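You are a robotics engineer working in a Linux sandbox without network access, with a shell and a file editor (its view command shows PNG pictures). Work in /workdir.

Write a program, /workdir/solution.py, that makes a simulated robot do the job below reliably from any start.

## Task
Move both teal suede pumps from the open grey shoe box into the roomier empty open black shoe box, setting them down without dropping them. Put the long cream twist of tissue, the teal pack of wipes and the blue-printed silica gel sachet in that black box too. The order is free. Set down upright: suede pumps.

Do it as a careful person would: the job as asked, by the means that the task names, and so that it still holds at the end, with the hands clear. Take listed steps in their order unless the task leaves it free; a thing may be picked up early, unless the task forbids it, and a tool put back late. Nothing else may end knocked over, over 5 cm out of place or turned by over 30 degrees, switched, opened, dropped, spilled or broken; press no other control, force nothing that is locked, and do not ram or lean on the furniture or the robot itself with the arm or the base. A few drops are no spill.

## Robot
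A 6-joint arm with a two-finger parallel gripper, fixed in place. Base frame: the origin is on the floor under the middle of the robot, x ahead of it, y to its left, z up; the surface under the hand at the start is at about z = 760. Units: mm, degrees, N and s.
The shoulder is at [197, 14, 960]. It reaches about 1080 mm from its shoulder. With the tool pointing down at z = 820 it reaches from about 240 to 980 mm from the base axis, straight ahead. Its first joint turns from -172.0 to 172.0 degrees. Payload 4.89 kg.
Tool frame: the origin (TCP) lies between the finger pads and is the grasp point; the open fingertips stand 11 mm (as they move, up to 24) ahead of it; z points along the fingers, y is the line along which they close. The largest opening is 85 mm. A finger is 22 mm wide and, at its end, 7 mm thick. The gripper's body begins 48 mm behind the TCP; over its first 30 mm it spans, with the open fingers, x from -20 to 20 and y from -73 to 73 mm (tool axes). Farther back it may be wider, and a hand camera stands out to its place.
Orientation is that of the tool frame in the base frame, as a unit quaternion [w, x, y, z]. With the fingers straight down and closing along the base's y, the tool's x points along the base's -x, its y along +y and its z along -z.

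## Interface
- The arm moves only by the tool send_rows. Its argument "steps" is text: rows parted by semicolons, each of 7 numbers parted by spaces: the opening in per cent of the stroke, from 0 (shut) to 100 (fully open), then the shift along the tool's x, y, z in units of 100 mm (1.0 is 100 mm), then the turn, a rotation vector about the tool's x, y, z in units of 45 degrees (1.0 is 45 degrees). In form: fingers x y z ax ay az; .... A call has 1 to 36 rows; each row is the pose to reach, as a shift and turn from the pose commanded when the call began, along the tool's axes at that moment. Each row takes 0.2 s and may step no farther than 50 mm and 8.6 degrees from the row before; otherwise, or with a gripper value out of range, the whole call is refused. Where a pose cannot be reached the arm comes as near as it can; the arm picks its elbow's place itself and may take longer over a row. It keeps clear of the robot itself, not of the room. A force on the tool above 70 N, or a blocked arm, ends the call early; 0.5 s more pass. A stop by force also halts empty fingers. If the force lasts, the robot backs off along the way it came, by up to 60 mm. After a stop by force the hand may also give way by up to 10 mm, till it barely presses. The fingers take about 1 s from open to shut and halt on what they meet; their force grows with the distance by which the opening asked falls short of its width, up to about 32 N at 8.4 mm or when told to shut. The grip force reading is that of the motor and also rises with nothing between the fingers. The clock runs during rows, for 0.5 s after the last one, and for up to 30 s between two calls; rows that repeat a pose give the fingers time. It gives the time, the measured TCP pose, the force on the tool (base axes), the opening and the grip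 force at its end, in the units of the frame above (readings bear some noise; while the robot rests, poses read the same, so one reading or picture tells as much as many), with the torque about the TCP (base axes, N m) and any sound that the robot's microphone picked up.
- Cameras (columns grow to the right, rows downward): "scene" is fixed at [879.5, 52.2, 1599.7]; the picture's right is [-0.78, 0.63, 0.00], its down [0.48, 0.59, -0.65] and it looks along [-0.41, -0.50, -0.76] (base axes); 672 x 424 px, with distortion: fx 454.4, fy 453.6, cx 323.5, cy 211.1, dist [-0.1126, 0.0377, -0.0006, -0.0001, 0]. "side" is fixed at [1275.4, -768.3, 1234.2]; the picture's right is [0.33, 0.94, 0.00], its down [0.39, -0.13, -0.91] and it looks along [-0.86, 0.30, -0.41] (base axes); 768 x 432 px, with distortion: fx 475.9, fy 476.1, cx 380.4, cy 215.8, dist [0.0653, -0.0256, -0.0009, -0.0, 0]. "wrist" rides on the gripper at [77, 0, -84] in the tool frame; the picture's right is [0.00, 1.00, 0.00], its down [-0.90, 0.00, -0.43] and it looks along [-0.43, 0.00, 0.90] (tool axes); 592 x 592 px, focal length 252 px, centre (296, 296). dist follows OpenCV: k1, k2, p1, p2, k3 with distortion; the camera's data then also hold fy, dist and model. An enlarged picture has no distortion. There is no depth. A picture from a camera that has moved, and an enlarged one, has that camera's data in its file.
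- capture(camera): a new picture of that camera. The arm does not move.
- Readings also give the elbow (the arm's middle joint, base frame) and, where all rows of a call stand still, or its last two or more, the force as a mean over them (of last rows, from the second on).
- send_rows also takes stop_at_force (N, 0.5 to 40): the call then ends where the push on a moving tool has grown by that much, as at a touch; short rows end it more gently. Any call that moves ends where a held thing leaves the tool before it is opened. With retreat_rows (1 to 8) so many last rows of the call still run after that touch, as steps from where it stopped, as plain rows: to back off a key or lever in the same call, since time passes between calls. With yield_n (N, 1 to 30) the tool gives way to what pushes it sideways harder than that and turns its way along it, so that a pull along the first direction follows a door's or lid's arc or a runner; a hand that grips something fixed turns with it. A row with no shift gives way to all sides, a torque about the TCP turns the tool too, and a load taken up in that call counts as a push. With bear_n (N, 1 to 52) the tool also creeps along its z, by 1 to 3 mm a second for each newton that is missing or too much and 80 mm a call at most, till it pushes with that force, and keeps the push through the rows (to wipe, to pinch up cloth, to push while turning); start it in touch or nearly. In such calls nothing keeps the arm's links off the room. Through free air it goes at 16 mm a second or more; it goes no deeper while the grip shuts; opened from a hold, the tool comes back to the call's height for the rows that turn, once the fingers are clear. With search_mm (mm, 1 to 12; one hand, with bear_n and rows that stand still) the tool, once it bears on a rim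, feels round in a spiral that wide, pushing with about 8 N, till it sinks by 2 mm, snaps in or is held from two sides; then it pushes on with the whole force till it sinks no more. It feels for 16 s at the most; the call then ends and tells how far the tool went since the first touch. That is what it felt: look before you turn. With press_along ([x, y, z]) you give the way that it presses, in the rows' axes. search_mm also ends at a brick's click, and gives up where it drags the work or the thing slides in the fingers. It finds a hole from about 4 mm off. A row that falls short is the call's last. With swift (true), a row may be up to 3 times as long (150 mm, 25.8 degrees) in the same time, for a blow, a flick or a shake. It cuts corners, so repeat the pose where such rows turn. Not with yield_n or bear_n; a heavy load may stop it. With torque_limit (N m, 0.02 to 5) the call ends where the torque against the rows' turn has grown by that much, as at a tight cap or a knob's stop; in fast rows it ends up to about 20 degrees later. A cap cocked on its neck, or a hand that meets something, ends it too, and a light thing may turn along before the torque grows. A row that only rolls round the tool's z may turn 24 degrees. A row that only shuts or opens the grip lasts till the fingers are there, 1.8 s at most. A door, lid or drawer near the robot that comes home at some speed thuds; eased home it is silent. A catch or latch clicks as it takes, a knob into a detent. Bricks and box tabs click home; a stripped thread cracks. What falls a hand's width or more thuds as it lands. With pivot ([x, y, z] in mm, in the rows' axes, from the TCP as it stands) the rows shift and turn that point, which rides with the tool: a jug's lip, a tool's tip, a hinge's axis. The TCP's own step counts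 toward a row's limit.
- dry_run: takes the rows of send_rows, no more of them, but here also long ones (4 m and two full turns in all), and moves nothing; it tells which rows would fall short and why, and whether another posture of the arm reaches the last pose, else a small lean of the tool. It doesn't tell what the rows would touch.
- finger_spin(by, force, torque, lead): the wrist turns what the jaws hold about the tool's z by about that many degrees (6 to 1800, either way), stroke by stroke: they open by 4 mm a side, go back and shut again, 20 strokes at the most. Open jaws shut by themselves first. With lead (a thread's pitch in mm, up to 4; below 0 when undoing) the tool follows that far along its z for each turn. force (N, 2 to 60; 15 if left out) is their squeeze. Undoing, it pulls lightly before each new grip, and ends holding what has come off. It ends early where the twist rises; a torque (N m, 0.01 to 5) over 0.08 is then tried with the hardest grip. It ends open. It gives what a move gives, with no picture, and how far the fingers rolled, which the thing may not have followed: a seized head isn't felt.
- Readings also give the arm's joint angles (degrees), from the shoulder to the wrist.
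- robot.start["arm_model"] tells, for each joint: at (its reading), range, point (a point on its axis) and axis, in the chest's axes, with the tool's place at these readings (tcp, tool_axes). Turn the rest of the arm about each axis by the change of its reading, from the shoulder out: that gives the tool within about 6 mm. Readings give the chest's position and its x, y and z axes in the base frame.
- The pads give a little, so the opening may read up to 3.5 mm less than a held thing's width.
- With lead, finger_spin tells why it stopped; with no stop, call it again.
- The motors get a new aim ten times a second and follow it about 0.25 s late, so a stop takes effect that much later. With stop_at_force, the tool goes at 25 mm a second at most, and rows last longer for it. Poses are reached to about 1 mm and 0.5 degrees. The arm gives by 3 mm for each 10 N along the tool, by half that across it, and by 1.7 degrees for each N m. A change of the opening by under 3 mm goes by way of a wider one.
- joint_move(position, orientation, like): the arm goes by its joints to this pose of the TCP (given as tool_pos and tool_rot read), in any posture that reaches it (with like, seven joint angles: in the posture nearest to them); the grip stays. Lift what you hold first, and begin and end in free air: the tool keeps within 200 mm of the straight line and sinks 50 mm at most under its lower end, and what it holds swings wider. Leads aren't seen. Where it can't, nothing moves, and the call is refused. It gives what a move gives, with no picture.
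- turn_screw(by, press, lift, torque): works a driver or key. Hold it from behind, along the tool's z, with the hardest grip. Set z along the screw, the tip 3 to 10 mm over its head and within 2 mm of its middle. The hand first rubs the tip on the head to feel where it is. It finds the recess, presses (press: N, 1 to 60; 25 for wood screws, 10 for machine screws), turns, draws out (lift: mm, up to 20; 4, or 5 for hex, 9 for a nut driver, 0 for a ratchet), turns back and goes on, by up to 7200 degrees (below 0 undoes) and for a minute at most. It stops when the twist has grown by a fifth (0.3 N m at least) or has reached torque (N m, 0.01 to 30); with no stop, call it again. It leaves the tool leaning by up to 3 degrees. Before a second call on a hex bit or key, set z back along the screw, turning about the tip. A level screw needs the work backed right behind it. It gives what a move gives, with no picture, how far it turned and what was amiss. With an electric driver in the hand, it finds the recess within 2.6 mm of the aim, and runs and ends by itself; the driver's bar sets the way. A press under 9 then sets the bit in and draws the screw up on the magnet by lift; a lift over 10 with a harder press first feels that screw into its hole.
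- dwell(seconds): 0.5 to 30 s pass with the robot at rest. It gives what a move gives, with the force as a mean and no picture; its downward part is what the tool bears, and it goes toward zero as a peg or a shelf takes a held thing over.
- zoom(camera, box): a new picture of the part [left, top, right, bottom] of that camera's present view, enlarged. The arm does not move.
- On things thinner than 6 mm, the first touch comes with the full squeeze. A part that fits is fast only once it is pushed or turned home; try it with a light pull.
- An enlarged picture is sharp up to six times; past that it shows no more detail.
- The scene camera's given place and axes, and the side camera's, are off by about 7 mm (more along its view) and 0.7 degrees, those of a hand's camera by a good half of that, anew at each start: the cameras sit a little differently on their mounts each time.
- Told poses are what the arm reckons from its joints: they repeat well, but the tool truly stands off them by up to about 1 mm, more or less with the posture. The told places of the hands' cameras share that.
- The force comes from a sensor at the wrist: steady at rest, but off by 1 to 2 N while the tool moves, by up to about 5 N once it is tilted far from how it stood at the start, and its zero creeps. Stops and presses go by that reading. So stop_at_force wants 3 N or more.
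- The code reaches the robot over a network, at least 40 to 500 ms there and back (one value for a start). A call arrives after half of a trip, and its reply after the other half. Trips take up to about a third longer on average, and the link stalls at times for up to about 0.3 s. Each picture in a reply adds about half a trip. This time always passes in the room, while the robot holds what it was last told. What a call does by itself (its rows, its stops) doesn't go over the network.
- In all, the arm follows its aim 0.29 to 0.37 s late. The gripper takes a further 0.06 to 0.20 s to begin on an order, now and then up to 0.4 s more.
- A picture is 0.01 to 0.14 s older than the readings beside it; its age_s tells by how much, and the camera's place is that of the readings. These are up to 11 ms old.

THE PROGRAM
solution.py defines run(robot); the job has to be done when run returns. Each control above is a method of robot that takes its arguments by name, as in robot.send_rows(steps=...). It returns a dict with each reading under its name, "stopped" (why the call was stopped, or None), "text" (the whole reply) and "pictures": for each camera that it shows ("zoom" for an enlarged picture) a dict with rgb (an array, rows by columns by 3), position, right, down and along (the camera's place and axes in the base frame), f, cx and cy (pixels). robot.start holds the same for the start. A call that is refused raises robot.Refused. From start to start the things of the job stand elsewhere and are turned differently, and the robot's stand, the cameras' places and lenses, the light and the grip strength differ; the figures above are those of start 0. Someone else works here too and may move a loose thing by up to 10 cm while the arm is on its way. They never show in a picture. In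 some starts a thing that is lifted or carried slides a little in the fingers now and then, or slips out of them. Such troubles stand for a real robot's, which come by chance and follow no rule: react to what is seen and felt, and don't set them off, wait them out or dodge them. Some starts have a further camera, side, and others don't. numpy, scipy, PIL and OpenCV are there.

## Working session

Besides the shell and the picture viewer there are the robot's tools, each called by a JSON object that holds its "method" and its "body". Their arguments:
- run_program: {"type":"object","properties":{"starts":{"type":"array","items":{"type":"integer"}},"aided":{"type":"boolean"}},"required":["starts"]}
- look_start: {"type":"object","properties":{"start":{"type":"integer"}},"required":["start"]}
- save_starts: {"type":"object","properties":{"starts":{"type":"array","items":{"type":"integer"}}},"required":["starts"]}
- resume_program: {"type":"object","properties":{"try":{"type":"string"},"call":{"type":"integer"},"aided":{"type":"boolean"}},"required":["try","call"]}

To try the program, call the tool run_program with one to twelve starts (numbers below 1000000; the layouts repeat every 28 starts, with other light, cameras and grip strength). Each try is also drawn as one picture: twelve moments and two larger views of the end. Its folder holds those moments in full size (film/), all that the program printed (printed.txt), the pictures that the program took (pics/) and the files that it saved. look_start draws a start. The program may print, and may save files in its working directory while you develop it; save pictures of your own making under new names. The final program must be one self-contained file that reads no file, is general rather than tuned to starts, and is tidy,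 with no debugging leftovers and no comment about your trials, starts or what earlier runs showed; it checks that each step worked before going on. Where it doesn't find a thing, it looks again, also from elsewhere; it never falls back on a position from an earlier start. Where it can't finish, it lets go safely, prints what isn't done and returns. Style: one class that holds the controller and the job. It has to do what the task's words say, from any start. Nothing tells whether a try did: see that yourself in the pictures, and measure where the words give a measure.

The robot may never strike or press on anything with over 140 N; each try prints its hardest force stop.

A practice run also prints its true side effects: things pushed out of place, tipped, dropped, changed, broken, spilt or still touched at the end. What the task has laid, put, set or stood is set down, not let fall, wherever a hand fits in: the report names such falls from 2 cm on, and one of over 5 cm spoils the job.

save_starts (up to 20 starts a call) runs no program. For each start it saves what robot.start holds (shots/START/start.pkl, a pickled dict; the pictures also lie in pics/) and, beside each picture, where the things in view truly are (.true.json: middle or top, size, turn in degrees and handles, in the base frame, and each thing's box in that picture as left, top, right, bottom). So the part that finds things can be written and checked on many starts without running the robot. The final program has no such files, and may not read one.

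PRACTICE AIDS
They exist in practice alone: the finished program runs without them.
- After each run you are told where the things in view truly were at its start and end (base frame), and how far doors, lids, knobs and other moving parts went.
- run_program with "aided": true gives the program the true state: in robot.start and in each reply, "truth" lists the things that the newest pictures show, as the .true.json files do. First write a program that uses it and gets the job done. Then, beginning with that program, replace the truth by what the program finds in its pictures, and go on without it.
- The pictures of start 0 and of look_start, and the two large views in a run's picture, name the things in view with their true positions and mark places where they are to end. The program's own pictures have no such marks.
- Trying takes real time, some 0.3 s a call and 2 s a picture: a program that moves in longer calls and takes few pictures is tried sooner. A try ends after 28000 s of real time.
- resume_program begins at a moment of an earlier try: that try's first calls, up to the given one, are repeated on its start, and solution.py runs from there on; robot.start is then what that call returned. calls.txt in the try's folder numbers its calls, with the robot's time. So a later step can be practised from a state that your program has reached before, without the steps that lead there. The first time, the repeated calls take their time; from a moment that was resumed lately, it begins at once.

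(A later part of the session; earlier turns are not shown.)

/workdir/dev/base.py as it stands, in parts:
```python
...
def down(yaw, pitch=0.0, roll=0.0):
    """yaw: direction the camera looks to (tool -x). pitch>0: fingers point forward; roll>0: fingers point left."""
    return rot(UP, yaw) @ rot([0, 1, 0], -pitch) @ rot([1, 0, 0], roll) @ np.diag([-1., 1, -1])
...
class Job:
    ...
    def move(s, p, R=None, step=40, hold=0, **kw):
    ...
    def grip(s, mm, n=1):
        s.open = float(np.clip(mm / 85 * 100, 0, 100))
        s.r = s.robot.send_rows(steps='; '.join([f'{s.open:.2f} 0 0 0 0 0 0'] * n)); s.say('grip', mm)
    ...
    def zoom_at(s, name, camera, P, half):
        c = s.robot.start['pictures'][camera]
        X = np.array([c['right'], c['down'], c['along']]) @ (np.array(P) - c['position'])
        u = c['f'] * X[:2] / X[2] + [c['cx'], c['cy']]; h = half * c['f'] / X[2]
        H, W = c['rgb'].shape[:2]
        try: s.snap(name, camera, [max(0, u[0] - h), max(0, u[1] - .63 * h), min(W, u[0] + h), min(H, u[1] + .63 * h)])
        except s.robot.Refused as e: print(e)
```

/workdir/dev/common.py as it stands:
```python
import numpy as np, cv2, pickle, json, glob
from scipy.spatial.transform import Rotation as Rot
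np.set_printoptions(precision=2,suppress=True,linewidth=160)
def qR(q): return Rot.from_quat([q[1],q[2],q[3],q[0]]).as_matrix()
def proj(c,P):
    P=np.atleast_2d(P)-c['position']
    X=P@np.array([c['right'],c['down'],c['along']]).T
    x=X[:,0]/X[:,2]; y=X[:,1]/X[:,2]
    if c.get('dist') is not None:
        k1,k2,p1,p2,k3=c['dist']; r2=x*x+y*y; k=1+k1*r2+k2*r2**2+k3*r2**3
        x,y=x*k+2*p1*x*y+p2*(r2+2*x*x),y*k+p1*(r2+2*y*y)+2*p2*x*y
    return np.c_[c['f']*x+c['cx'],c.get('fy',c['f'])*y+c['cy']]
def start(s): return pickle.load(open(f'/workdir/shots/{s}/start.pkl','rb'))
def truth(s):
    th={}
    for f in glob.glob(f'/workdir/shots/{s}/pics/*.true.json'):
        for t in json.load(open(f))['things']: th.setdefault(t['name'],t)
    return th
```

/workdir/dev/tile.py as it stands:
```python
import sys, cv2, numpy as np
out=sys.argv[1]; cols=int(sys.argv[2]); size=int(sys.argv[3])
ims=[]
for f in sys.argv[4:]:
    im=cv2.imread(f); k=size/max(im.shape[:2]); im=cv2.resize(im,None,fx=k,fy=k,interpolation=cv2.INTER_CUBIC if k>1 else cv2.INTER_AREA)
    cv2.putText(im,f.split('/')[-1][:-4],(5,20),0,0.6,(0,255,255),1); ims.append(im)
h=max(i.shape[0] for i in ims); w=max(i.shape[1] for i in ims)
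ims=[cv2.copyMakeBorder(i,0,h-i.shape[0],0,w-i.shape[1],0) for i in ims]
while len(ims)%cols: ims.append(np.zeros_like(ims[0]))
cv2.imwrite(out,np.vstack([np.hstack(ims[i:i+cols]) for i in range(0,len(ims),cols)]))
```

{"method": "run_program", "body": {"starts": [6], "aided": true}}

```text
start 6: the program ran to its end; ended at 37 s after 27 calls; force stops 0; side effects: shoe right is still touched; picture: runs/005_start6/film.png
truly, at the start (base frame, mm): left suede pump middle [536.0, -633.0, 803.0], turned 52.0 degrees; black shoe box top [742.0, -389.0, 762.0], turned -137.0 degrees; right suede pump middle [506.0, -682.0, 803.0], turned -128.0 degrees; tissue twist middle [270.0, -562.0, 777.0], turned -45.0 degrees; leather pump box middle [742.0, -389.0, 809.0], turned -137.0 degrees; sealed wipes pack middle [485.0, -343.0, 773.0], turned -55.0 degrees; silica gel sachet middle [719.0, -73.0, 762.0], turned -153.0 degrees; shoe box lid middle [888.0, -247.0, 909.0], turned -136.0 degrees; shoe box middle [888.0, -247.0, 893.0], turned -135.0 degrees
truly, at the end (base frame, mm): left suede pump middle [528.0, -636.0, 803.0], turned 58.0 degrees; black shoe box top [742.0, -389.0, 762.0], turned -137.0 degrees; right suede pump middle [337.0, -485.0, 964.0], turned 145.0 degrees; tissue twist middle [270.0, -562.0, 777.0], turned -45.0 degrees; leather pump box middle [742.0, -389.0, 809.0], turned -137.0 degrees; sealed wipes pack middle [485.0, -343.0, 773.0], turned -55.0 degrees; silica gel sachet middle [719.0, -73.0, 762.0], turned -153.0 degrees; shoe box middle [521.0, -657.0, 809.0], turned -123.0 degrees; polishing rag middle [678.0, -645.0, 764.0], its own corners [[601.0, -606.0, 765.0], [640.0, -567.0, 765.0], [746.0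, -684.0, 784.0], [712.0, -717.0, 772.0]], 34% lying open; packed size 39 shoe box middle [285.0, -839.0, 1073.0], turned -135.0 degrees; shoe box lid middle [276.0, -845.0, 998.0], turned -135.0 degrees; shoe box middle [276.0, -845.0, 983.0], turned -135.0 degrees; shoe box lid middle [285.0, -839.0, 1088.0], turned -135.0 degrees; shoe box lid middle [275.0, -848.0, 909.0], turned -135.0 degrees
move [ 480. -400. 1100.] -> [479.6, -400.2, 1100.3] F [0.3, -0.3, -0.8] T [0.03, 0.06, -0.01] w 85.2 0.0 None []
grip 26 -> [479.7, -400.6, 1099.7] F [-0.1, -0.8, -0.3] T [0.12, -0.01, -0.01] w 25.6 0.0 None ['mean force: [0.03, -0.67, -0.67]']
move [ 452.6 -612.3  921. ] -> [452.2, -612.3, 921.7] F [0.2, 0.4, -0.3] T [-0.05, 0.04, -0.01] w 25.6 0.0 None []
move [ 452.6 -612.3  891. ] -> [452.4, -612.3, 891.2] F [0.4, -1.2, 1.1] T [0.17, 0.05, 0.01] w 25.6 0.0 None ['mean force: [0.43, -1.06, 0.83]']
move [ 452.6 -612.3  831. ] -> [453.1, -612.1, 831.1] F [-0.3, -0.8, 0.4] T [0.13, -0.03, 0.0] w 25.6 0.0 None []
grip 0 -> [453.0, -612.1, 831.4] F [0.0, -1.8, -0.3] T [0.07, 0.18, -0.09] w 6.4 24.7 None ['mean force: [-0.28, -0.96, 0.45]']
grip 0 -> [453.0, -612.1, 831.4] F [0.3, -1.8, -0.2] T [-0.09, 0.02, -0.03] w 6.4 25.3 None ['mean force: [-0.51, -0.55, 0.3]']
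move [ 452.6 -612.3  861. ] -> [452.2, -612.7, 861.0] F [0.3, -0.3, -2.3] T [0.12, 0.19, -0.09] w 6.4 25.0 None ['mean force: [0.14, -0.28, -3.05]']
move [ 452.6 -612.3  981. ] -> [452.8, -612.8, 980.4] F [0.4, -0.3, -2.5] T [0.14, 0.13, 0.0] w 6.4 25.1 None ['mean force: [0.46, -0.26, -2.39]']
move [ 400. -430. 1000.] -> [400.7, -430.2, 999.5] F [0.3, -0.4, -2.2] T [0.15, 0.1, 0.0] w 6.4 25.5 None ['mean force: [-0.05, -0.12, -2.13]']
move [ 400. -430. 1000.] -> [400.1, -429.6, 1000.3] F [0.0, -0.1, -1.5] T [0.07, -0.09, -0.01] w 6.4 25.6 None ['mean force: [-0.08, -0.16, -1.53]']
move [ 400. -430. 1000.] -> [400.1, -429.6, 1000.2] F [-0.3, 0.0, -1.6] T [0.06, -0.13, -0.01] w 6.4 25.6 None ['mean force: [-0.15, -0.19, -1.27]']
s0 [([506.0, -682.0, 803.0], -128.0, 0, [762.0, 844.0])]
pre [([506.0, -682.0, 803.0], -128.0, 0, [762.0, 844.0])]
at [([506.0, -682.0, 803.0], -128.0, 0, [762.0, 844.0])]
shut [([511.0, -678.0, 803.0], -126.0, 0, [762.0, 844.0])]
l30 [([511.0, -678.0, 831.0], -125.0, 1, [788.0, 874.0])]
l150 [([510.0, -676.0, 944.0], -124.0, 7, [888.0, 1000.0])]
sc [([510.0, -676.0, 944.0], -124.0, 7, [888.0, 1000.0])]
si [([510.0, -676.0, 944.0], -124.0, 7, [888.0, 1000.0])]
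mv [([457.0, -494.0, 963.0], -124.0, 7, [907.0, 1019.0])]
sc2 [([457.0, -494.0, 963.0], -124.0, 7, [907.0, 1019.0])]
si2 [([457.0, -494.0, 963.0], -124.0, 7, [907.0, 1019.0])]
mv2 [([337.0, -485.0, 964.0], 145.0, 7, [908.0, 1020.0])]
sc3 [([337.0, -485.0, 964.0], 145.0, 7, [908.0, 1020.0])]
si3 [([337.0, -485.0, 964.0], 145.0, 7, [908.0, 1020.0])]
mv3 [([337.0, -485.0, 964.0], 145.0, 7, [908.0, 1020.0])]
```

```bash
cd /workdir; d=$(ls -d runs/* | tail -1); cut -c1-220 $d/printed.txt; cd $d/pics;  python3 /workdir/dev/tile.py /workdir/dev/t.png 3 600 $(ls *wrist.png | sed -n '4p;5p;7p') $(ls *zoom.png)
```

```text
move [ 480. -400. 1100.] -> [479.6, -400.2, 1100.3] F [0.3, -0.3, -0.8] T [0.03, 0.06, -0.01] w 85.2 0.0 None []
grip 26 -> [479.7, -400.6, 1099.7] F [-0.1, -0.8, -0.3] T [0.12, -0.01, -0.01] w 25.6 0.0 None ['mean force: [0.03, -0.67, -0.67]']
move [ 452.6 -612.3  921. ] -> [452.2, -612.3, 921.7] F [0.2, 0.4, -0.3] T [-0.05, 0.04, -0.01] w 25.6 0.0 None []
move [ 452.6 -612.3  891. ] -> [452.4, -612.3, 891.2] F [0.4, -1.2, 1.1] T [0.17, 0.05, 0.01] w 25.6 0.0 None ['mean force: [0.43, -1.06, 0.83]']
move [ 452.6 -612.3  831. ] -> [453.1, -612.1, 831.1] F [-0.3, -0.8, 0.4] T [0.13, -0.03, 0.0] w 25.6 0.0 None []
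grip 0 -> [453.0, -612.1, 831.4] F [0.0, -1.8, -0.3] T [0.07, 0.18, -0.09] w 6.4 24.7 None ['mean force: [-0.28, -0.96, 0.45]']
grip 0 -> [453.0, -612.1, 831.4] F [0.3, -1.8, -0.2] T [-0.09, 0.02, -0.03] w 6.4 25.3 None ['mean force: [-0.51, -0.55, 0.3]']
move [ 452.6 -612.3  861. ] -> [452.2, -612.7, 861.0] F [0.3, -0.3, -2.3] T [0.12, 0.19, -0.09] w 6.4 25.0 None ['mean force: [0.14, -0.28, -3.05]']
move [ 452.6 -612.3  981. ] -> [452.8, -612.8, 980.4] F [0.4, -0.3, -2.5] T [0.14, 0.13, 0.0] w 6.4 25.1 None ['mean force: [0.46, -0.26, -2.39]']
move [ 400. -430. 1000.] -> [400.7, -430.2, 999.5] F [0.3, -0.4, -2.2] T [0.15, 0.1, 0.0] w 6.4 25.5 None ['mean force: [-0.05, -0.12, -2.13]']
move [ 400. -430. 1000.] -> [400.1, -429.6, 1000.3] F [0.0, -0.1, -1.5] T [0.07, -0.09, -0.01] w 6.4 25.6 None ['mean force: [-0.08, -0.16, -1.53]']
move [ 400. -430. 1000.] -> [400.1, -429.6, 1000.2] F [-0.3, 0.0, -1.6] T [0.06, -0.13, -0.01] w 6.4 25.6 None ['mean force: [-0.15, -0.19, -1.27]']
s0 [([506.0, -682.0, 803.0], -128.0, 0, [762.0, 844.0])]
pre [([506.0, -682.0, 803.0], -128.0, 0, [762.0, 844.0])]
at [([506.0, -682.0, 803.0], -128.0, 0, [762.0, 844.0])]
shut [([511.0, -678.0, 803.0], -126.0, 0, [762.0, 844.0])]
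l30 [([511.0, -678.0, 831.0], -125.0, 1, [788.0, 874.0])]
l150 [([510.0, -676.0, 944.0], -124.0, 7, [888.0, 1000.0])]
sc [([510.0, -676.0, 944.0], -124.0, 7, [888.0, 1000.0])]
si [([510.0, -676.0, 944.0], -124.0, 7, [888.0, 1000.0])]
mv [([457.0, -494.0, 963.0], -124.0, 7, [907.0, 1019.0])]
sc2 [([457.0, -494.0, 963.0], -124.0, 7, [907.0, 1019.0])]
si2 [([457.0, -494.0, 963.0], -124.0, 7, [907.0, 1019.0])]
mv2 [([337.0, -485.0, 964.0], 145.0, 7, [908.0, 1020.0])]
sc3 [([337.0, -485.0, 964.0], 145.0, 7, [908.0, 1020.0])]
si3 [([337.0, -485.0, 964.0], 145.0, 7, [908.0, 1020.0])]
mv3 [([337.0, -485.0, 964.0], 145.0, 7, [908.0, 1020.0])]
```

View /workdir/dev/t.png

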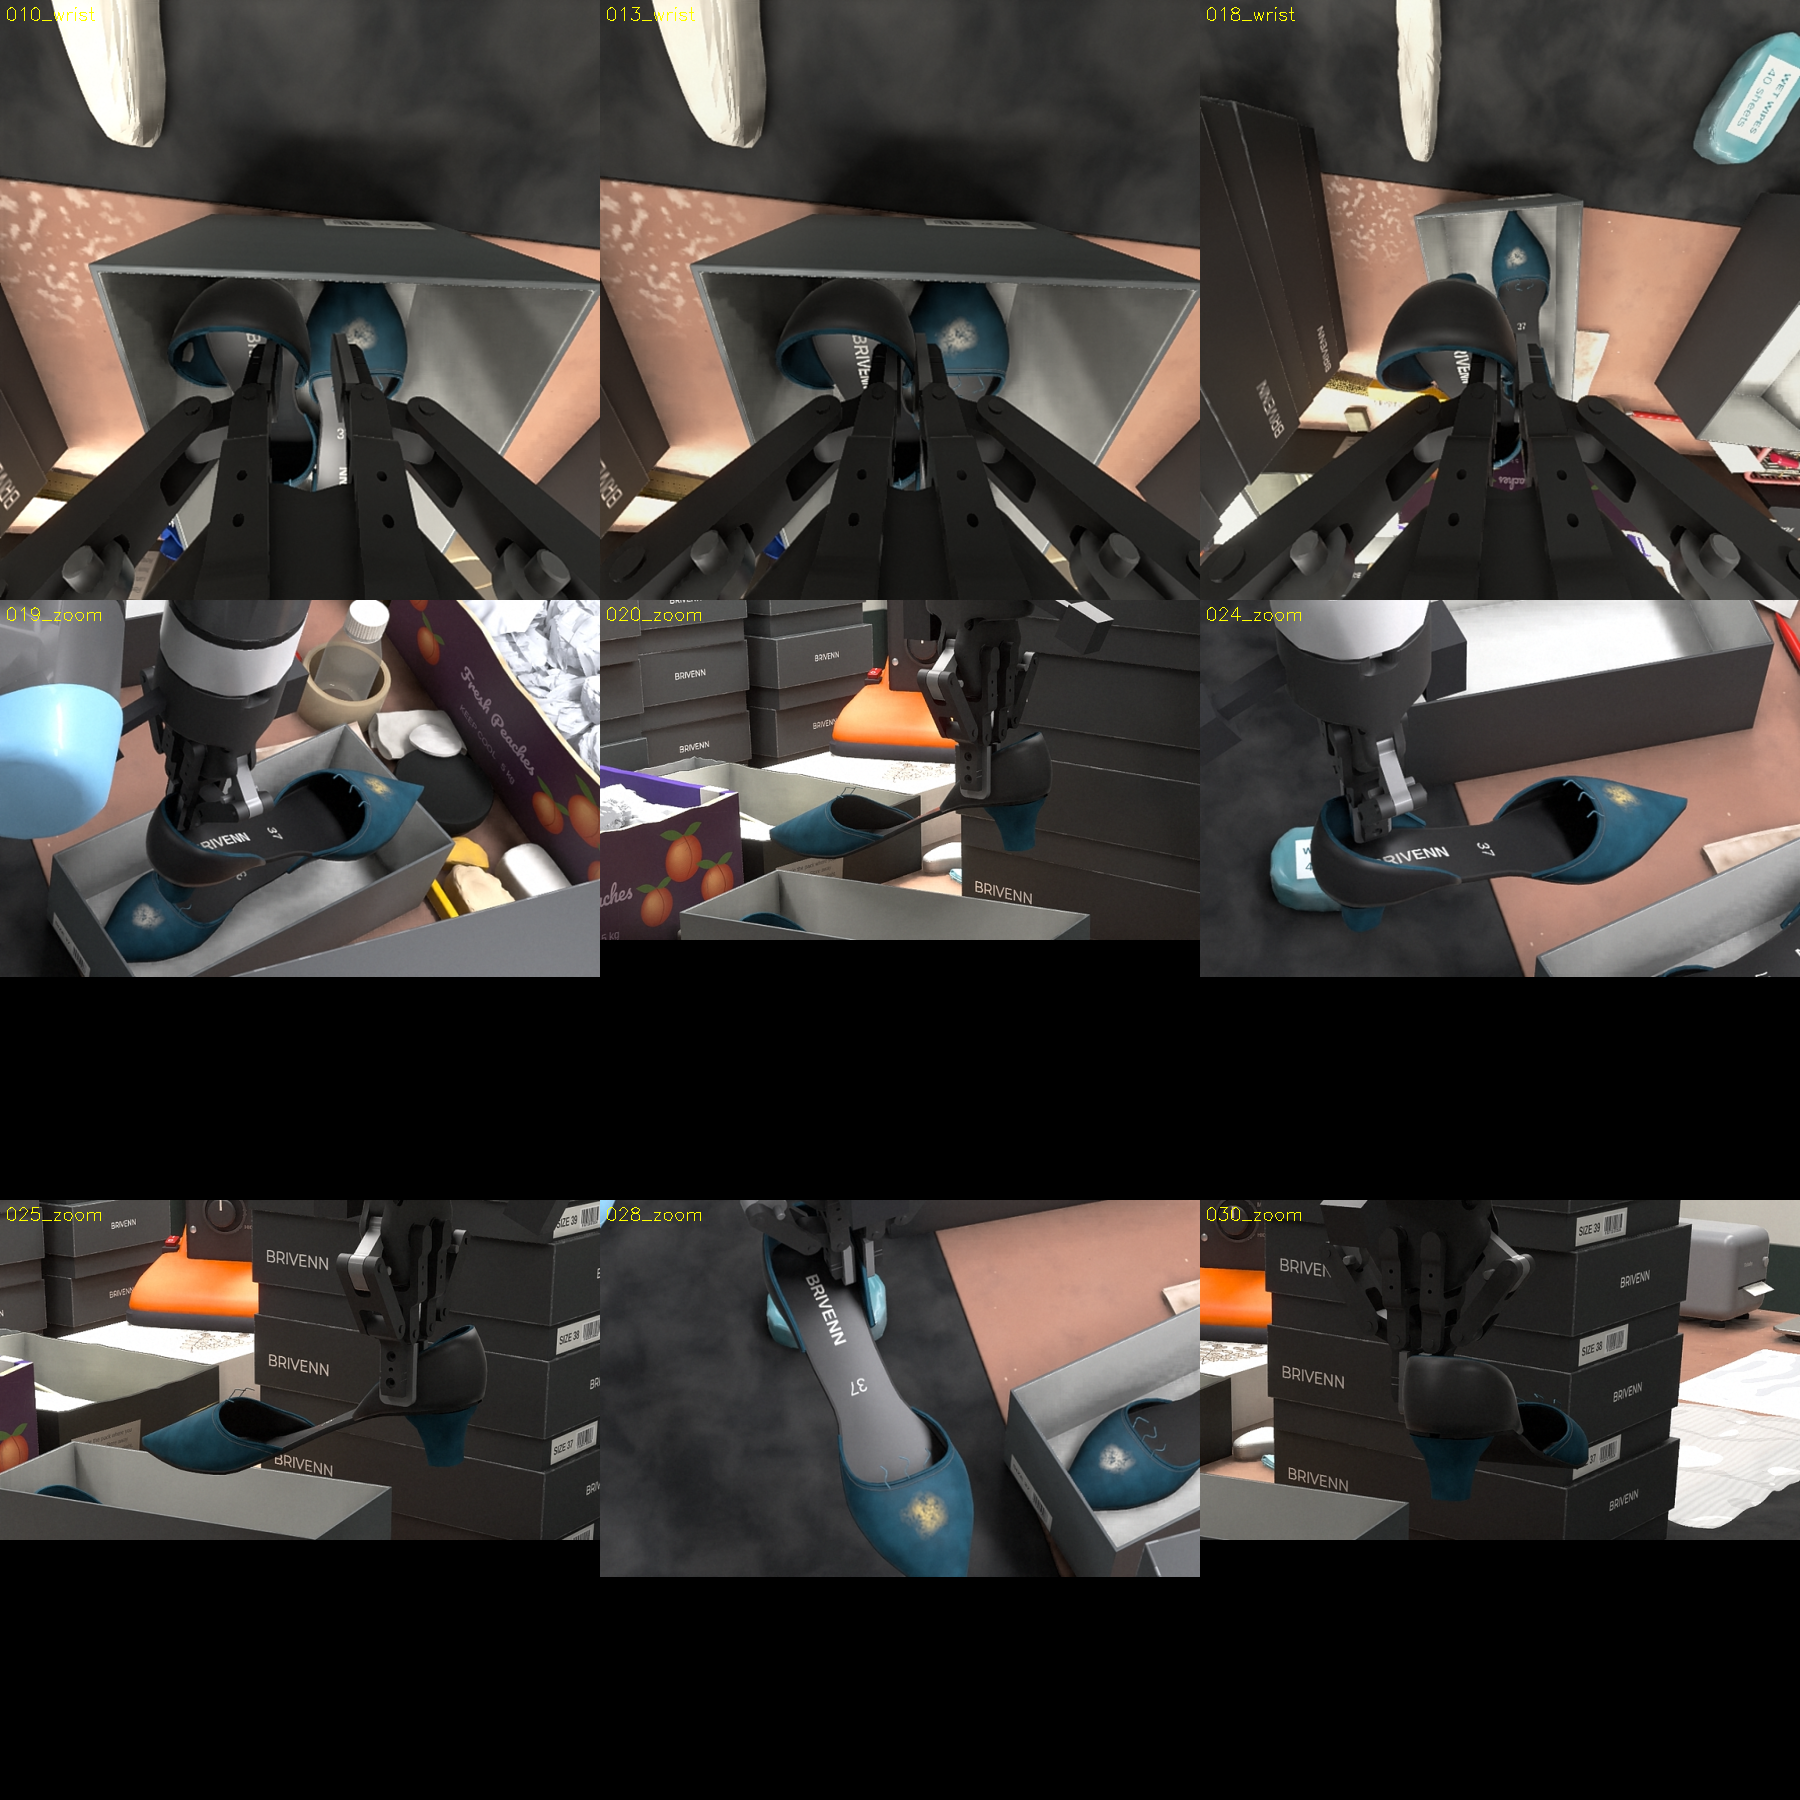

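```bash
cd /workdir; cat > dev/ex3.py <<'E'
def run(robot):
    j = Job(robot); t = j.truth
    c = robot.start['pictures']['side']; print(c['position'])
    p = np.array([620., -480, 1040])
    d = p - c['position']; y = np.degrees(np.arctan2(d[1], d[0])) - 180
    j.move(p, down(y - 90)); j.zoom_at('x', 'side', p + [0, 0, 60], 190)
    j.move(p, down(y)); j.zoom_at('y85', 'side', p + [0, 0, 60], 190)
    for w in (45, 10):
        j.grip(w); j.zoom_at('y%d' % w, 'side', p + [0, 0, 60], 190)
E
cat dev/base.py dev/ex3.py > solution.py; cd dev; python3 -c "
from common import *
for s in range(28): print(s,start(s)['pictures']['side']['position'],end='; ')"
```

```text
0 [1275.4 -768.3 1234.2]; 1 [-331.7 -737.3 1287. ]; 2 [  686.5 -1259.   1307.2]; 3 [  727.8 -1170.4  1252.3]; 4 [-320.7 -544.8 1337.4]; 5 [  737.1 -1228.1  1205.4]; 6 [ 588.7  512.6 1218.9]; 7 [ 1019.1 -1138.3  1163.8]; 8 [  984.4 -1118.5  1235.1]; 9 [ 1316.7 -1216.9  1298.5]; 10 [ 1743.9 -1326.7  1508.4]; 11 [1158.5 -980.3 1184.4]; 12 [ 1162.  -1492.   1368.1]; 13 [  846.1 -1179.1  1254.9]; 14 [  996.2 -1151.9  1203.8]; 15 [ 1026.5 -1462.2  1438. ]; 16 [1140.7 -990.2 1334.2]; 17 [ 1083.4 -1065.5  1290.1]; 18 [  820.6 -1238.4  1220.1]; 19 [ 1054.1 -1378.8  1497.4]; 20 [ 1038.9 -1019.   1337.3]; 21 [ 369.   886.4 1166. ]; 22 [-297.8 -713.5 1167.7]; 23 [-350.4 -720.  1339.4]; 24 [-731.  -469.6 1376.2]; 25 [-386.6 -523.  1226.5]; 26 [  841.8 -1215.6  1321.7]; 27 [  934.9 -1145.3  1339.3]; 
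```

{"method": "run_program", "body": {"starts": [0], "aided": true}}

```text
start 0: the program ran to its end; ended at 13 s after 8 calls; force stops 0; side effects: none; picture: runs/006_start0/film.png
truly, at the start (base frame, mm): left suede pump middle [572.0, -668.0, 803.0], turned 52.0 degrees; black shoe box top [777.0, -425.0, 762.0], turned -138.0 degrees; right suede pump middle [542.0, -718.0, 803.0], turned -128.0 degrees; tissue twist middle [226.0, -541.0, 777.0], turned -150.0 degrees; leather pump box middle [777.0, -425.0, 809.0], turned -138.0 degrees; sealed wipes pack middle [435.0, -238.0, 773.0], turned 2.0 degrees; silica gel sachet middle [618.0, -257.0, 762.0], turned 89.0 degrees; shoe box lid middle [320.0, -874.0, 1088.0], turned -135.0 degrees; packed size 39 shoe box middle [320.0, -874.0, 1073.0], turned -135.0 degrees; shoe box lid middle [311.0, -880.0, 998.0], turned -135.0 degrees; shoe box middle [311.0, -880.0, 983.0], turned -135.0 degrees; shoe box lid middle [310.0, -884.0, 909.0], turned -135.0 degrees; shoe box middle [310.0, -884.0, 893.0], turned -135.0 degrees; shoe box lid middle [305.0, -886.0, 819.0], turned -136.0 degrees
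truly, at the end (base frame, mm): left suede pump middle [572.0, -668.0, 803.0], turned 52.0 degrees; black shoe box top [777.0, -425.0, 762.0], turned -138.0 degrees; right suede pump middle [542.0, -718.0, 803.0], turned -128.0 degrees; tissue twist middle [226.0, -541.0, 777.0], turned -150.0 degrees; leather pump box middle [777.0, -425.0, 809.0], turned -138.0 degrees; sealed wipes pack middle [435.0, -238.0, 773.0], turned 2.0 degrees; silica gel sachet middle [618.0, -257.0, 762.0], turned 89.0 degrees; bottle cap middle [813.0, -694.0, 877.0], turned -135.0 degrees; shoe box middle [556.0, -694.0, 809.0], turned -131.0 degrees; polishing rag middle [713.0, -681.0, 764.0], its own corners [[636.0, -642.0, 766.0], [675.0, -603.0, 766.0], [781.0, -720.0, 784.0], [747.0, -753.0, 772.0]], 34% lying open; small bottle middle [813.0, -694.0, 821.0], turned -135.0 degrees; shoe box lid middle [923.0, -282.0, 909.0], turned -136.0 degrees; tape roll middle [813.0, -694.0, 782.0], turned -135.0 degrees; shoe box middle [923.0, -282.0, 893.0], turned -135.0 degrees; pen middle [882.0, -609.0, 764.0], turned -137.0 degrees; shoe box lid middle [923.0, -279.0, 819.0], turned -136.0 degrees
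[1275.4 -768.3 1234.2]
move [ 620. -480. 1040.] -> [620.5, -479.8, 1040.0] F [-0.2, 0.2, 0.3] T [-0.04, -0.05, 0.0] w 85.1 0.1 None []
move [ 620. -480. 1040.] -> [619.7, -479.6, 1039.5] F [-0.4, 0.5, 0.1] T [-0.07, -0.06, 0.0] w 85.1 0.0 None []
grip 45 -> [619.8, -479.7, 1039.5] F [-0.2, 0.1, 0.1] T [-0.02, -0.03, 0.01] w 45.1 0.1 None ['mean force: [-0.13, 0.22, 0.12]']
grip 10 -> [619.8, -479.7, 1039.5] F [-0.3, 0.2, -0.1] T [-0.01, -0.05, 0.0] w 10.3 0.1 None ['mean force: [-0.18, 0.27, -0.07]']
```

```bash
cd /workdir/dev; cat > gr.py <<'E'
from common import *
log=pickle.load(open(sorted(glob.glob('/workdir/runs/*'))[-1]+'/log.pkl','rb'))
ims=[]
for n,(p,R),r in log:
    c=r['pictures']['zoom']; k=3.5
    a,z=np.meshgrid(np.arange(-120,120,1/k),np.arange(-180,40,1/k))
    P=p+a.reshape(-1,1)*R[:,0 if n=='x' else 1]+z.reshape(-1,1)*R[:,2]
    uv=proj(c,P).astype(np.float32); im=cv2.remap(c['rgb'][:,:,::-1],uv[:,0].reshape(a.shape),uv[:,1].reshape(a.shape),cv2.INTER_CUBIC)
    im=(255*(im/255)**.55).astype(np.uint8)
    for v in range(-120,120,20):
        for w in range(-180,40,20): cv2.circle(im,(int((v+120)*k),int((w+180)*k)),2,(0,0,255) if v*w==0 else (0,255,0),-1)
    ims.append(im)
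cv2.imwrite('t.png',np.vstack([np.hstack(ims[:2]),np.hstack(ims[2:])]))
E
python3 gr.py
```

```text
(no output)
```

View /workdir/dev/t.png

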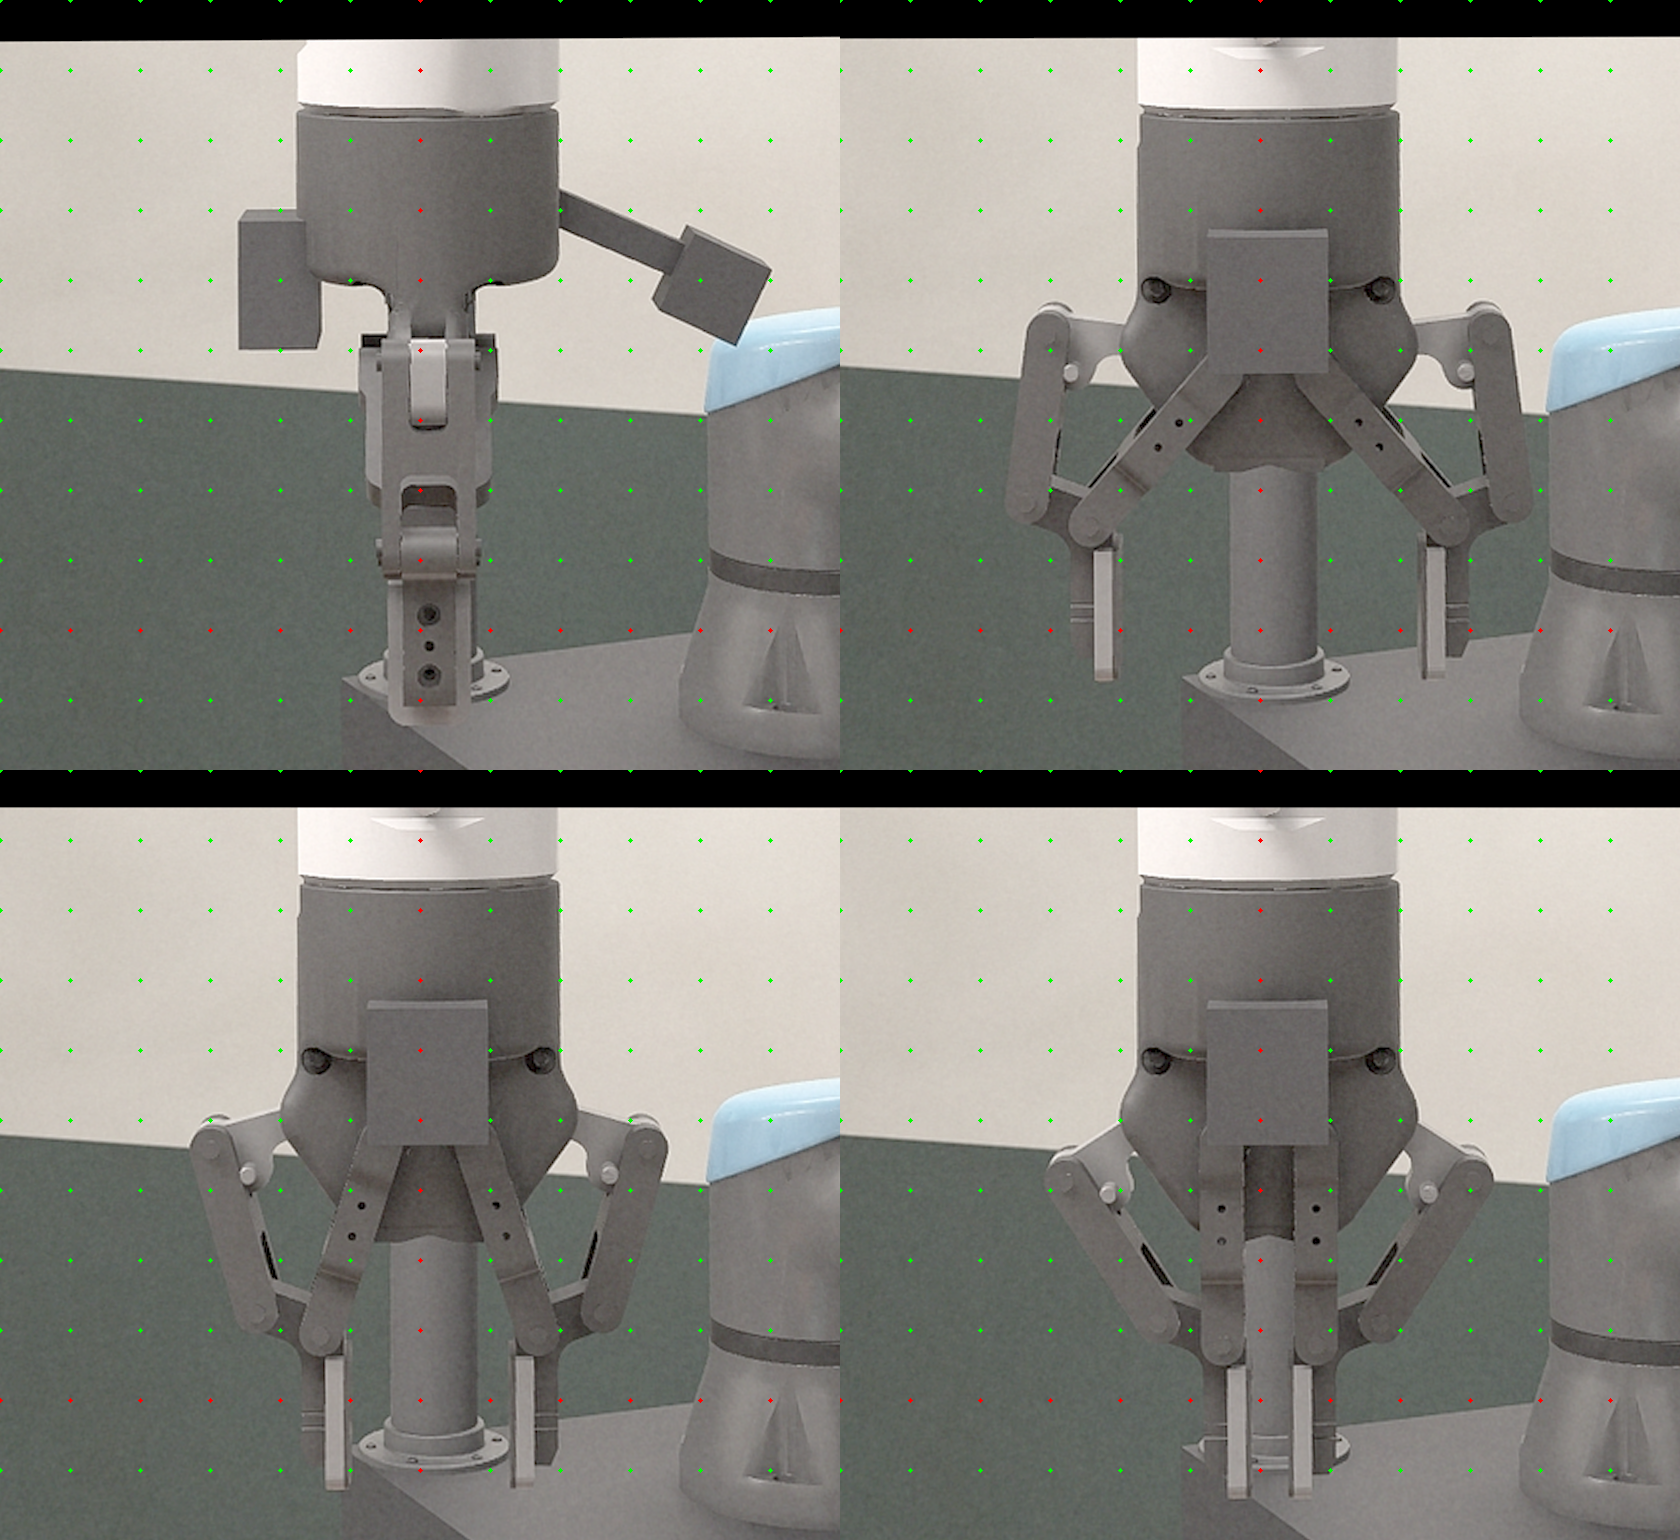

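```bash
cd /workdir; cat > dev/aided.py <<'E'
import itertools, pickle
import numpy as np
from scipy.spatial.transform import Rotation

X, Y, Z = np.eye(3)
TABLE, FLOOR, RIM = 760.0, 762.0, 857.0
BLACK, GREY = (183.0, 283.0), (134.0, 281.0)
SIZE = {'tissue': (33, 160, 34), 'wipes': (66, 94, 26), 'sachet': (34, 36, 4), 'left': (72, 251, 81), 'right': (72, 251, 81)}
NAMES = {'left suede pump': 'left', 'right suede pump': 'right', 'tissue twist': 'tissue', 'sealed wipes pack': 'wipes', 'silica gel sachet': 'sachet', 'leather pump box': 'black'}

def turn(axis, degrees):
    T = np.eye(4); T[:3, :3] = Rotation.from_rotvec(np.multiply(axis, degrees), degrees=True).as_matrix(); return T
def shift(x, y, z):
    T = np.eye(4); T[:3, 3] = x, y, z; return T
def flat(x, y, z, yaw): return shift(x, y, z) @ turn(Z, yaw)
def apply(T, P): return np.asarray(P) @ T[:3, :3].T + T[:3, 3]
def wrap(a): return (a + 180) % 360 - 180
inv = np.linalg.inv
DOWN = turn(Y, 180)
def tip_length(w): return np.sqrt(57.5 ** 2 - (w / 2 - 5.5) ** 2) - 33

def hand_spheres(w):
    tip, h = tip_length(w), w / 2
    low, high = np.array([h + 25.5, tip - 47]), np.array([57.5 + w / 14, -64 - w / 3.6])
    out = []
    for s, e in itertools.product((-1, 1), repeat=2):
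        out += [(7.5 * e, s * (h + 3.5), tip - 3.5, 3.5)]
        out += [(4 * e, s * (h + 7), tip - d, 7) for d in (14, 26, 38)]
        out += [(9 * e, s * y, z, 6.5) for y, z in np.linspace(low, high, 5)]
    out += [(-42, y, z, 14) for y in (-6, 6) for z in (-93, -110)]
    out += [(81, y, -100, 18) for y in (-10, 10)] + [(55, 0, -112, 10)]
    out += [(0, 0, -66, 21)] + [(0, y, -112, 16) for y in (-24, 24)] + [(x, 0, -112, 14) for x in (-24, 24)]
    out += [(0, 0, z, 41) for z in (-140, -175, -210, -245, -270)]
    return np.array(out, float)

class Trouble(Exception): pass

class Packer:
    def __init__(self, robot):
        self.robot, self.state, self.opening = robot, robot.start, 85.0
        self.known = {}; self.log = []; self.held = None
        m = robot.start['arm_model']; P = np.array(m['point']) + robot.start['chest position']; A = np.array(m['axis'])
        self.pivot = P[0]; tcp = np.array(m['tcp']) + robot.start['chest position']
        self.tool_length = (tcp - P[5]) @ A[6]
        self.wrist_link = (P[6] - P[5]) @ A[5]
        self.offset = (P[5] - P[0]) @ A[1]; self.wrist_offset = (P[5] - P[4]) @ A[1]
        self.upper, self.fore = (np.linalg.norm(np.cross(P[b] - P[a], A[1])) for a, b in ((1, 3), (3, 4)))
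        self.note(robot.start)

    def note(self, r):
        for t in r.get('truth', []):
            n = NAMES.get(t['name'], 'grey' if t['name'] == 'shoe box' and t['size'][0] < 140 else None)
            if n:
                T = flat(*t['centre'][:2], t['foot_top_z'][0], t['yaw'] + (90 if n in ('tissue', 'wipes') else 0))
                self.known[n] = T; self.known[n + '_t'] = t

    def pose(self):
        w, x, y, z = self.state['tool_rot']; T = shift(*self.state['tool_pos'])
        T[:3, :3] = Rotation.from_quat([x, y, z, w]).as_matrix(); return T

    def arm(self, T):
        w = T[:3, 3] - self.tool_length * T[:3, 2] - self.pivot
        swing = np.arctan2(w[1], w[0]) - np.arcsin(min(1, self.offset / np.hypot(*w[:2])))
        out = np.array([np.cos(swing), np.sin(swing), 0]); side = np.cross(Z, out)
        link = np.cross(T[:3, 2], side); link /= np.linalg.norm(link)
        wrist = w - self.wrist_link * link
        span = np.hypot(wrist @ out, wrist[2])
        rise = np.arctan2(wrist[2], wrist @ out) + np.arccos(np.clip((span ** 2 + self.upper ** 2 - self.fore ** 2) / (2 * span * self.upper), -1, 1))
        end = wrist - self.wrist_offset * side
        elbow = self.upper * (np.cos(rise) * out + np.sin(rise) * Z)
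        pts = np.array([wrist, wrist + 25 * side, wrist - 60 * side, end - 18 * side, *np.linspace(end, elbow, 6)]) + self.pivot
        roll = np.degrees(np.arctan2(link @ T[:3, 1], -link @ T[:3, 0]))
        spare = min(self.upper + self.fore - span, (wrist @ out) - 130)
        return spare, -roll, np.c_[pts, np.full(len(pts), 44)]

    def blocks(self, skip=()):
        out = []
        for n, (a, b) in (('black', BLACK), ('grey', GREY)):
            if n in self.known:
                T = self.known[n]
                for s in (-1, 1):
                    out.append((T @ shift(s * (a / 2 - 2), 0, 48.5), (2, b / 2, 48.5)))
                    out.append((T @ shift(0, s * (b / 2 - 2), 48.5), (a / 2, 2, 48.5)))
        for n in ('tissue', 'wipes'):
            if n in self.known and n not in skip: out.append((self.known[n] @ shift(0, 0, SIZE[n][2] / 2), np.array(SIZE[n]) / 2))
        o = self.origin
        for x, y, top in ((320, -874, 1119), (308, -884, 1029), (923, -282, 940), (1065, -140, 1030)):
            out.append((flat(x + o[0], y + o[1], (top + 760) / 2, -135), (95, 145, (top - 760) / 2)))
        out.append((flat(813 + o[0], -694 + o[1], 823, 0), (25, 25, 63)))
        return out

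    def clearance(self, T, w, blocks, load=None):
        S = hand_spheres(w)
        if load is not None: S = np.vstack([S, load])
        S = np.vstack([np.c_[apply(T, S[:, :3]), S[:, 3]], self.arm(T)[2]])
        best = 1e3
        for B, half in blocks:
            q = np.abs((S[:, :3] - B[:3, 3]) @ B[:3, :3]) - half
            best = min(best, (np.linalg.norm(np.maximum(q, 0), axis=1) + np.minimum(q.max(1), 0) - S[:, 3]).min())
        return best

    def reachable(self, T, margin=6):
        spare, roll, _ = self.arm(T); return spare > margin and abs(roll) < 168

    # motion
    def send(self, poses, **kw):
        for k in range(0, len(poses), 36):
            here = inv(self.pose()); rows = []
            for T in poses[k:k + 36]:
                D = here @ T
                rows.append([min(100, self.opening / .85), *D[:3, 3] / 100, *Rotation.from_matrix(D[:3, :3]).as_rotvec(degrees=True) / 45])
            self.state = r = self.robot.send_rows(steps=';'.join(' '.join(f'{v:.4f}' for v in row) for row in rows), **kw)
            extra = [l for l in r['text'].split('\n') if not l.startswith(('time', 'tool_', 'ft_force:', 'wrist_t', 'grip_', 'joint', 'elbow', 'chest'))]
            print('   ', r['time'], np.round(poses[k:k + 36][-1][:3, 3], 1), '->', r['tool_pos'], 'F', r['ft_force'], 'w', r['grip_width'], r['grip_force'], 'q6 %.0f/%.0f' % (r['joint angles'][6], self.arm(self.pose())[1]), r['stopped'] or '', extra or '')
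            if r['stopped']: return r['stopped']

    def split(self, T):
        z = T[:3, 2]; axis = np.cross(-Z, z); s = np.linalg.norm(axis)
        lean = axis / max(s, 1e-9) * np.degrees(np.arctan2(s, -z[2]))
        L = turn(-lean, 1) @ T
        d = T[:3, 3] - self.pivot; az = np.degrees(np.arctan2(d[1], d[0]))
        yaw = az - 10 + wrap(np.degrees(np.arctan2(-L[1, 0], -L[0, 0])) - az + 10)
        return np.array([np.hypot(*d[:2]), az, T[2, 3], yaw, *(turn(Z, -yaw)[:3, :3] @ lean)[:2]])

    def join(self, v):
        a = np.radians(v[1])
        return flat(self.pivot[0] + v[0] * np.cos(a), self.pivot[1] + v[0] * np.sin(a), v[2], v[3]) @ turn([v[4], v[5], 0], 1) @ DOWN

    def route(self, keys, pace, spin=8):
        V = np.array(keys); D = np.diff(V, axis=0)
        r = np.maximum(V[1:, 0], V[:-1, 0])
        n = np.maximum(np.sqrt(D[:, 0] ** 2 + (r * np.radians(D[:, 1])) ** 2 + D[:, 2] ** 2) / pace, (abs(D[:, 3]) + np.hypot(D[:, 4], D[:, 5])) / spin)
        out = []
        for a, b, m in zip(V, V[1:], n):
            if m < 0.02: continue
            m = int(np.ceil(m)) + 2
            v = np.minimum(1, np.minimum(np.arange(1, m + 1), np.arange(m, 0, -1)) / 2.0)
            out += [self.join(a + (b - a) * s) for s in np.cumsum(v) / v.sum()]
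        return out

    def travel(self, T, load=None):
        a, b = self.split(self.pose()), self.split(T); blocks = self.blocks(skip=[self.held]); best = None
        for radius, height in [(None, None)] + [(r, h) for h in (0, 1000, 1060) for r in (800, 700, 600, 500)]:
            keys = [a, b]
            if radius:
                mid = [v.copy() for v in keys]
                for v in mid: v[0] = min(v[0], radius); v[2] = max(v[2], height)
                keys = [a, *mid, b]
            path = self.route(keys, *((45, 8) if load is None else (28, 6)))
            if not path: return
            if not all(self.reachable(P, 2) for P in path): continue
            c = [self.clearance(P, self.opening, blocks, load) for P in path]
            need = min(25, c[0] - 1, c[-1] - 1)
            if best is None or min(c) > best[0]: best = min(c), path
            if min(c) >= need: break
        if best is None or best[0] < 0: raise Trouble(f'no free way {best and best[0]}')
        if self.send(best[1]): raise Trouble('stopped on the way')

    def line(self, T, pace, **kw):
        A = self.pose(); D = inv(A) @ T; rv = Rotation.from_matrix(D[:3, :3]).as_rotvec(degrees=True)
        n = int(np.ceil(max(np.linalg.norm(D[:3, 3]) / pace, np.linalg.norm(rv) / 6, 1)))
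        return self.send([A @ shift(*D[:3, 3] * s) @ turn(rv, s) for s in np.arange(1, n + 1) / n], **kw)

    def grip(self, w, rows=1):
        self.opening = w; return self.send([self.pose()] * rows)

    def look(self, tag='', *names):
        r = self.robot.capture(camera='wrist'); self.note(r)
        self.log.append((tag, self.pose(), r)); pickle.dump(self.log, open('log.pkl', 'wb'))
        for t in r['truth']:
            if NAMES.get(t['name']) in names: print('  T', tag, t['name'], t['centre'], t['yaw'], t['tilt'], t['foot_top_z'])

    # job
    def grasps(self, name):
        out = []
        if name in ('left', 'right'):
            x = -31 if name == 'left' else -20
            for lean, flip in itertools.product((0, 10, 15, 20, 25, 30, -10), (0, 180)):
                tipz = 44 + 11 * np.sin(np.radians(abs(lean)))
                G = shift(x, -86 - lean / 6, tipz) @ turn(Z, -3) @ turn(X, -lean) @ turn(Z, 90 + flip) @ DOWN @ shift(0, 0, -24.5)
                out.append((G, 26, 7, abs(lean) / 5))
        else:
            w = SIZE[name][0]; low = {'tissue': 6, 'wipes': 6, 'sachet': 0.5}[name]
            for yaw, lean in itertools.product((90, 270) if name != 'sachet' else (0, 90, 180, 270), (0, 10, -10) if name != 'sachet' else (0,)):
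                G = shift(0, 0, low + 11 * np.sin(np.radians(abs(lean)))) @ turn(Z, yaw) @ turn(Y, lean) @ DOWN @ shift(0, 0, -tip_length(w))
                out.append((G, min(85, w + 20), w, abs(lean) / 5))
        return out

    def frames(self):
        B = self.known['black'] @ shift(0, 0, 2)
        if self.toe is None: return [B, B @ turn(Z, 180)]
        return [B if B[:3, 1] @ self.toe > 0 else B @ turn(Z, 180)]

    def goals(self, name):
        out = []
        for B in self.frames():
            if name == 'left': out.append(B @ shift(38, 0, 0))
            if name == 'right': out.append(B @ flat(-38, 0, 0, 180))
            if name == 'sachet': out += [B @ flat(33, -45, 0, a) for a in (0, 90, 180, 270)] + [B @ flat(-43, 45, 0, a) for a in (0, 90, 180, 270)]
            if name == 'tissue': out += [B @ shift(32.5, -38, 30) @ turn(Y, -r) @ turn(X, -15) @ turn(Z, a) for a in (0, 180) for r in (0, 8)]
            if name == 'wipes': out += [B @ flat(-25, 0, 30, a) for a in (90, 270)]
        return out

    def above(self, T, name, bottom):
        return shift(0, 0, RIM + 22 - bottom) @ T

    def rate(self, T, w, name, bottom, blocks):
        up = self.above(T, name, bottom)
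        if not (self.reachable(T) and self.reachable(up)): return -1e3
        return min(12, *(self.clearance(shift(0, 0, h) @ T, w, blocks) for h in np.linspace(0, up[2, 3] - T[2, 3], 6))) - max(0, 20 - self.arm(up)[0]) / 4 - max(0, abs(self.arm(T)[1]) - 90) / 40

    def best_goal(self, name, G, w):
        blocks = self.blocks(skip=[name, 'tissue'])
        return max(((self.rate(g @ G, w + 10, name, g[2, 3], blocks), g) for g in self.goals(name)), key=lambda e: e[0])

    def plan(self, name):
        T = self.known[name]; blocks = self.blocks(skip=[name]); out = []
        for G, wide, w, cost in self.grasps(name):
            a = self.rate(T @ G, wide, name, T[2, 3], blocks)
            if a < -100: continue
            b, goal = self.best_goal(name, G, w)
            out.append((min(a, b) + .3 * max(a, b) - cost, a, b, cost, G, wide, w))
        best = max(out, key=lambda e: e[0]); print('plan', name, np.round(best[:4], 1))
        if best[1] < 0 or best[2] < -5: raise Trouble('no room')
        return best[4:]

    def load(self, name, G):
        a, b, c = SIZE[name]; r = min(a, c) / 2
        P = [(x, y, r, r) for x in (-a / 2 + r, a / 2 - r) for y in np.linspace(-b / 2 + r, b / 2 - r, 7)]
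        P = np.array(P); return np.c_[apply(inv(G), P[:, :3]), P[:, 3]]

    def move(self, name):
        G, wide, w = self.plan(name); T = self.known[name]
        self.travel(self.above(T @ G, name, T[2, 3] - 10)); self.look('over', name)
        if np.linalg.norm(self.known[name][:3, 3] - T[:3, 3]) > 2: print('MOVED'); return False
        self.grip(wide)
        self.line(shift(0, 0, 30) @ T @ G, 20, stop_at_force=6)
        if name == 'sachet':
            self.line(shift(0, 0, 3) @ T @ G, 5, stop_at_force=5)
            self.line(shift(0, 0, -9) @ T @ G, 1, stop_at_force=3)
            self.line(shift(0, 0, tip_length(w) - tip_length(wide) + .5) @ self.pose(), 5)
        else: self.line(T @ G, 5, stop_at_force=5)
        self.grip(0); self.grip(0, 2); self.look('shut', 'left', 'right', name)
        self.held = name
        if self.line(self.above(T @ G, name, T[2, 3]), 12): raise Trouble('lift')
        self.look('up', 'left', 'right', name)
        s, goal = self.best_goal(name, G, w)
        self.opening = 0
        self.travel(self.above(goal @ G, name, goal[2, 3]), self.load(name, G)); self.look('arrived', name, 'black')
        s, goal = self.best_goal(name, G, w); print('goal', goal[:3, 3].round(1), round(np.degrees(np.arctan2(goal[1, 0], goal[0, 0]))), s)
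        self.line(self.above(goal @ G, name, goal[2, 3]), 20)
        self.line(shift(0, 0, 16) @ goal @ G, 5, stop_at_force=6)
        self.line(shift(0, 0, -15) @ goal @ G, 1.5, stop_at_force=6 if name in ('left', 'right') else 3)
        print('contact at', (self.pose() @ inv(G))[2, 3] - goal[2, 3])
        self.look('down', name)
        self.grip(w + (16 if name in ('left', 'right') else 10)); self.held = None
        if name == 'left': self.toe = goal[:3, 1]
        self.line(self.above(goal @ G, name, goal[2, 3]), 12)
        self.look('left', name, 'left', 'right', 'black')
        return True

    def run(self):
        self.toe = None
        self.origin = self.known['left'][:2, 3] - (572, -668)
        self.travel(flat(480, -400, 1100, -45) @ DOWN); self.look('s')
        for name in ('sachet', 'left', 'right', 'tissue', 'wipes'):
            print('=====', name)
            for _ in range(3):
                try:
                    if self.move(name): break
                except Trouble as e:
                    print('TROUBLE', name, e); self.robot.dwell(seconds=1); self.look('trouble', name)
                    self.note(self.robot.capture(camera='scene')); print(self.known[name + '_t'])
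                    if self.held: return
                    break
        self.opening = 85
        self.travel(flat(*self.known['black'][:2, 3] * .92, 1020, -40) @ DOWN); self.look('end', *SIZE)

def run(robot):
    Packer(robot).run()
E
cp dev/aided.py solution.py
```

```text
(no output)
```

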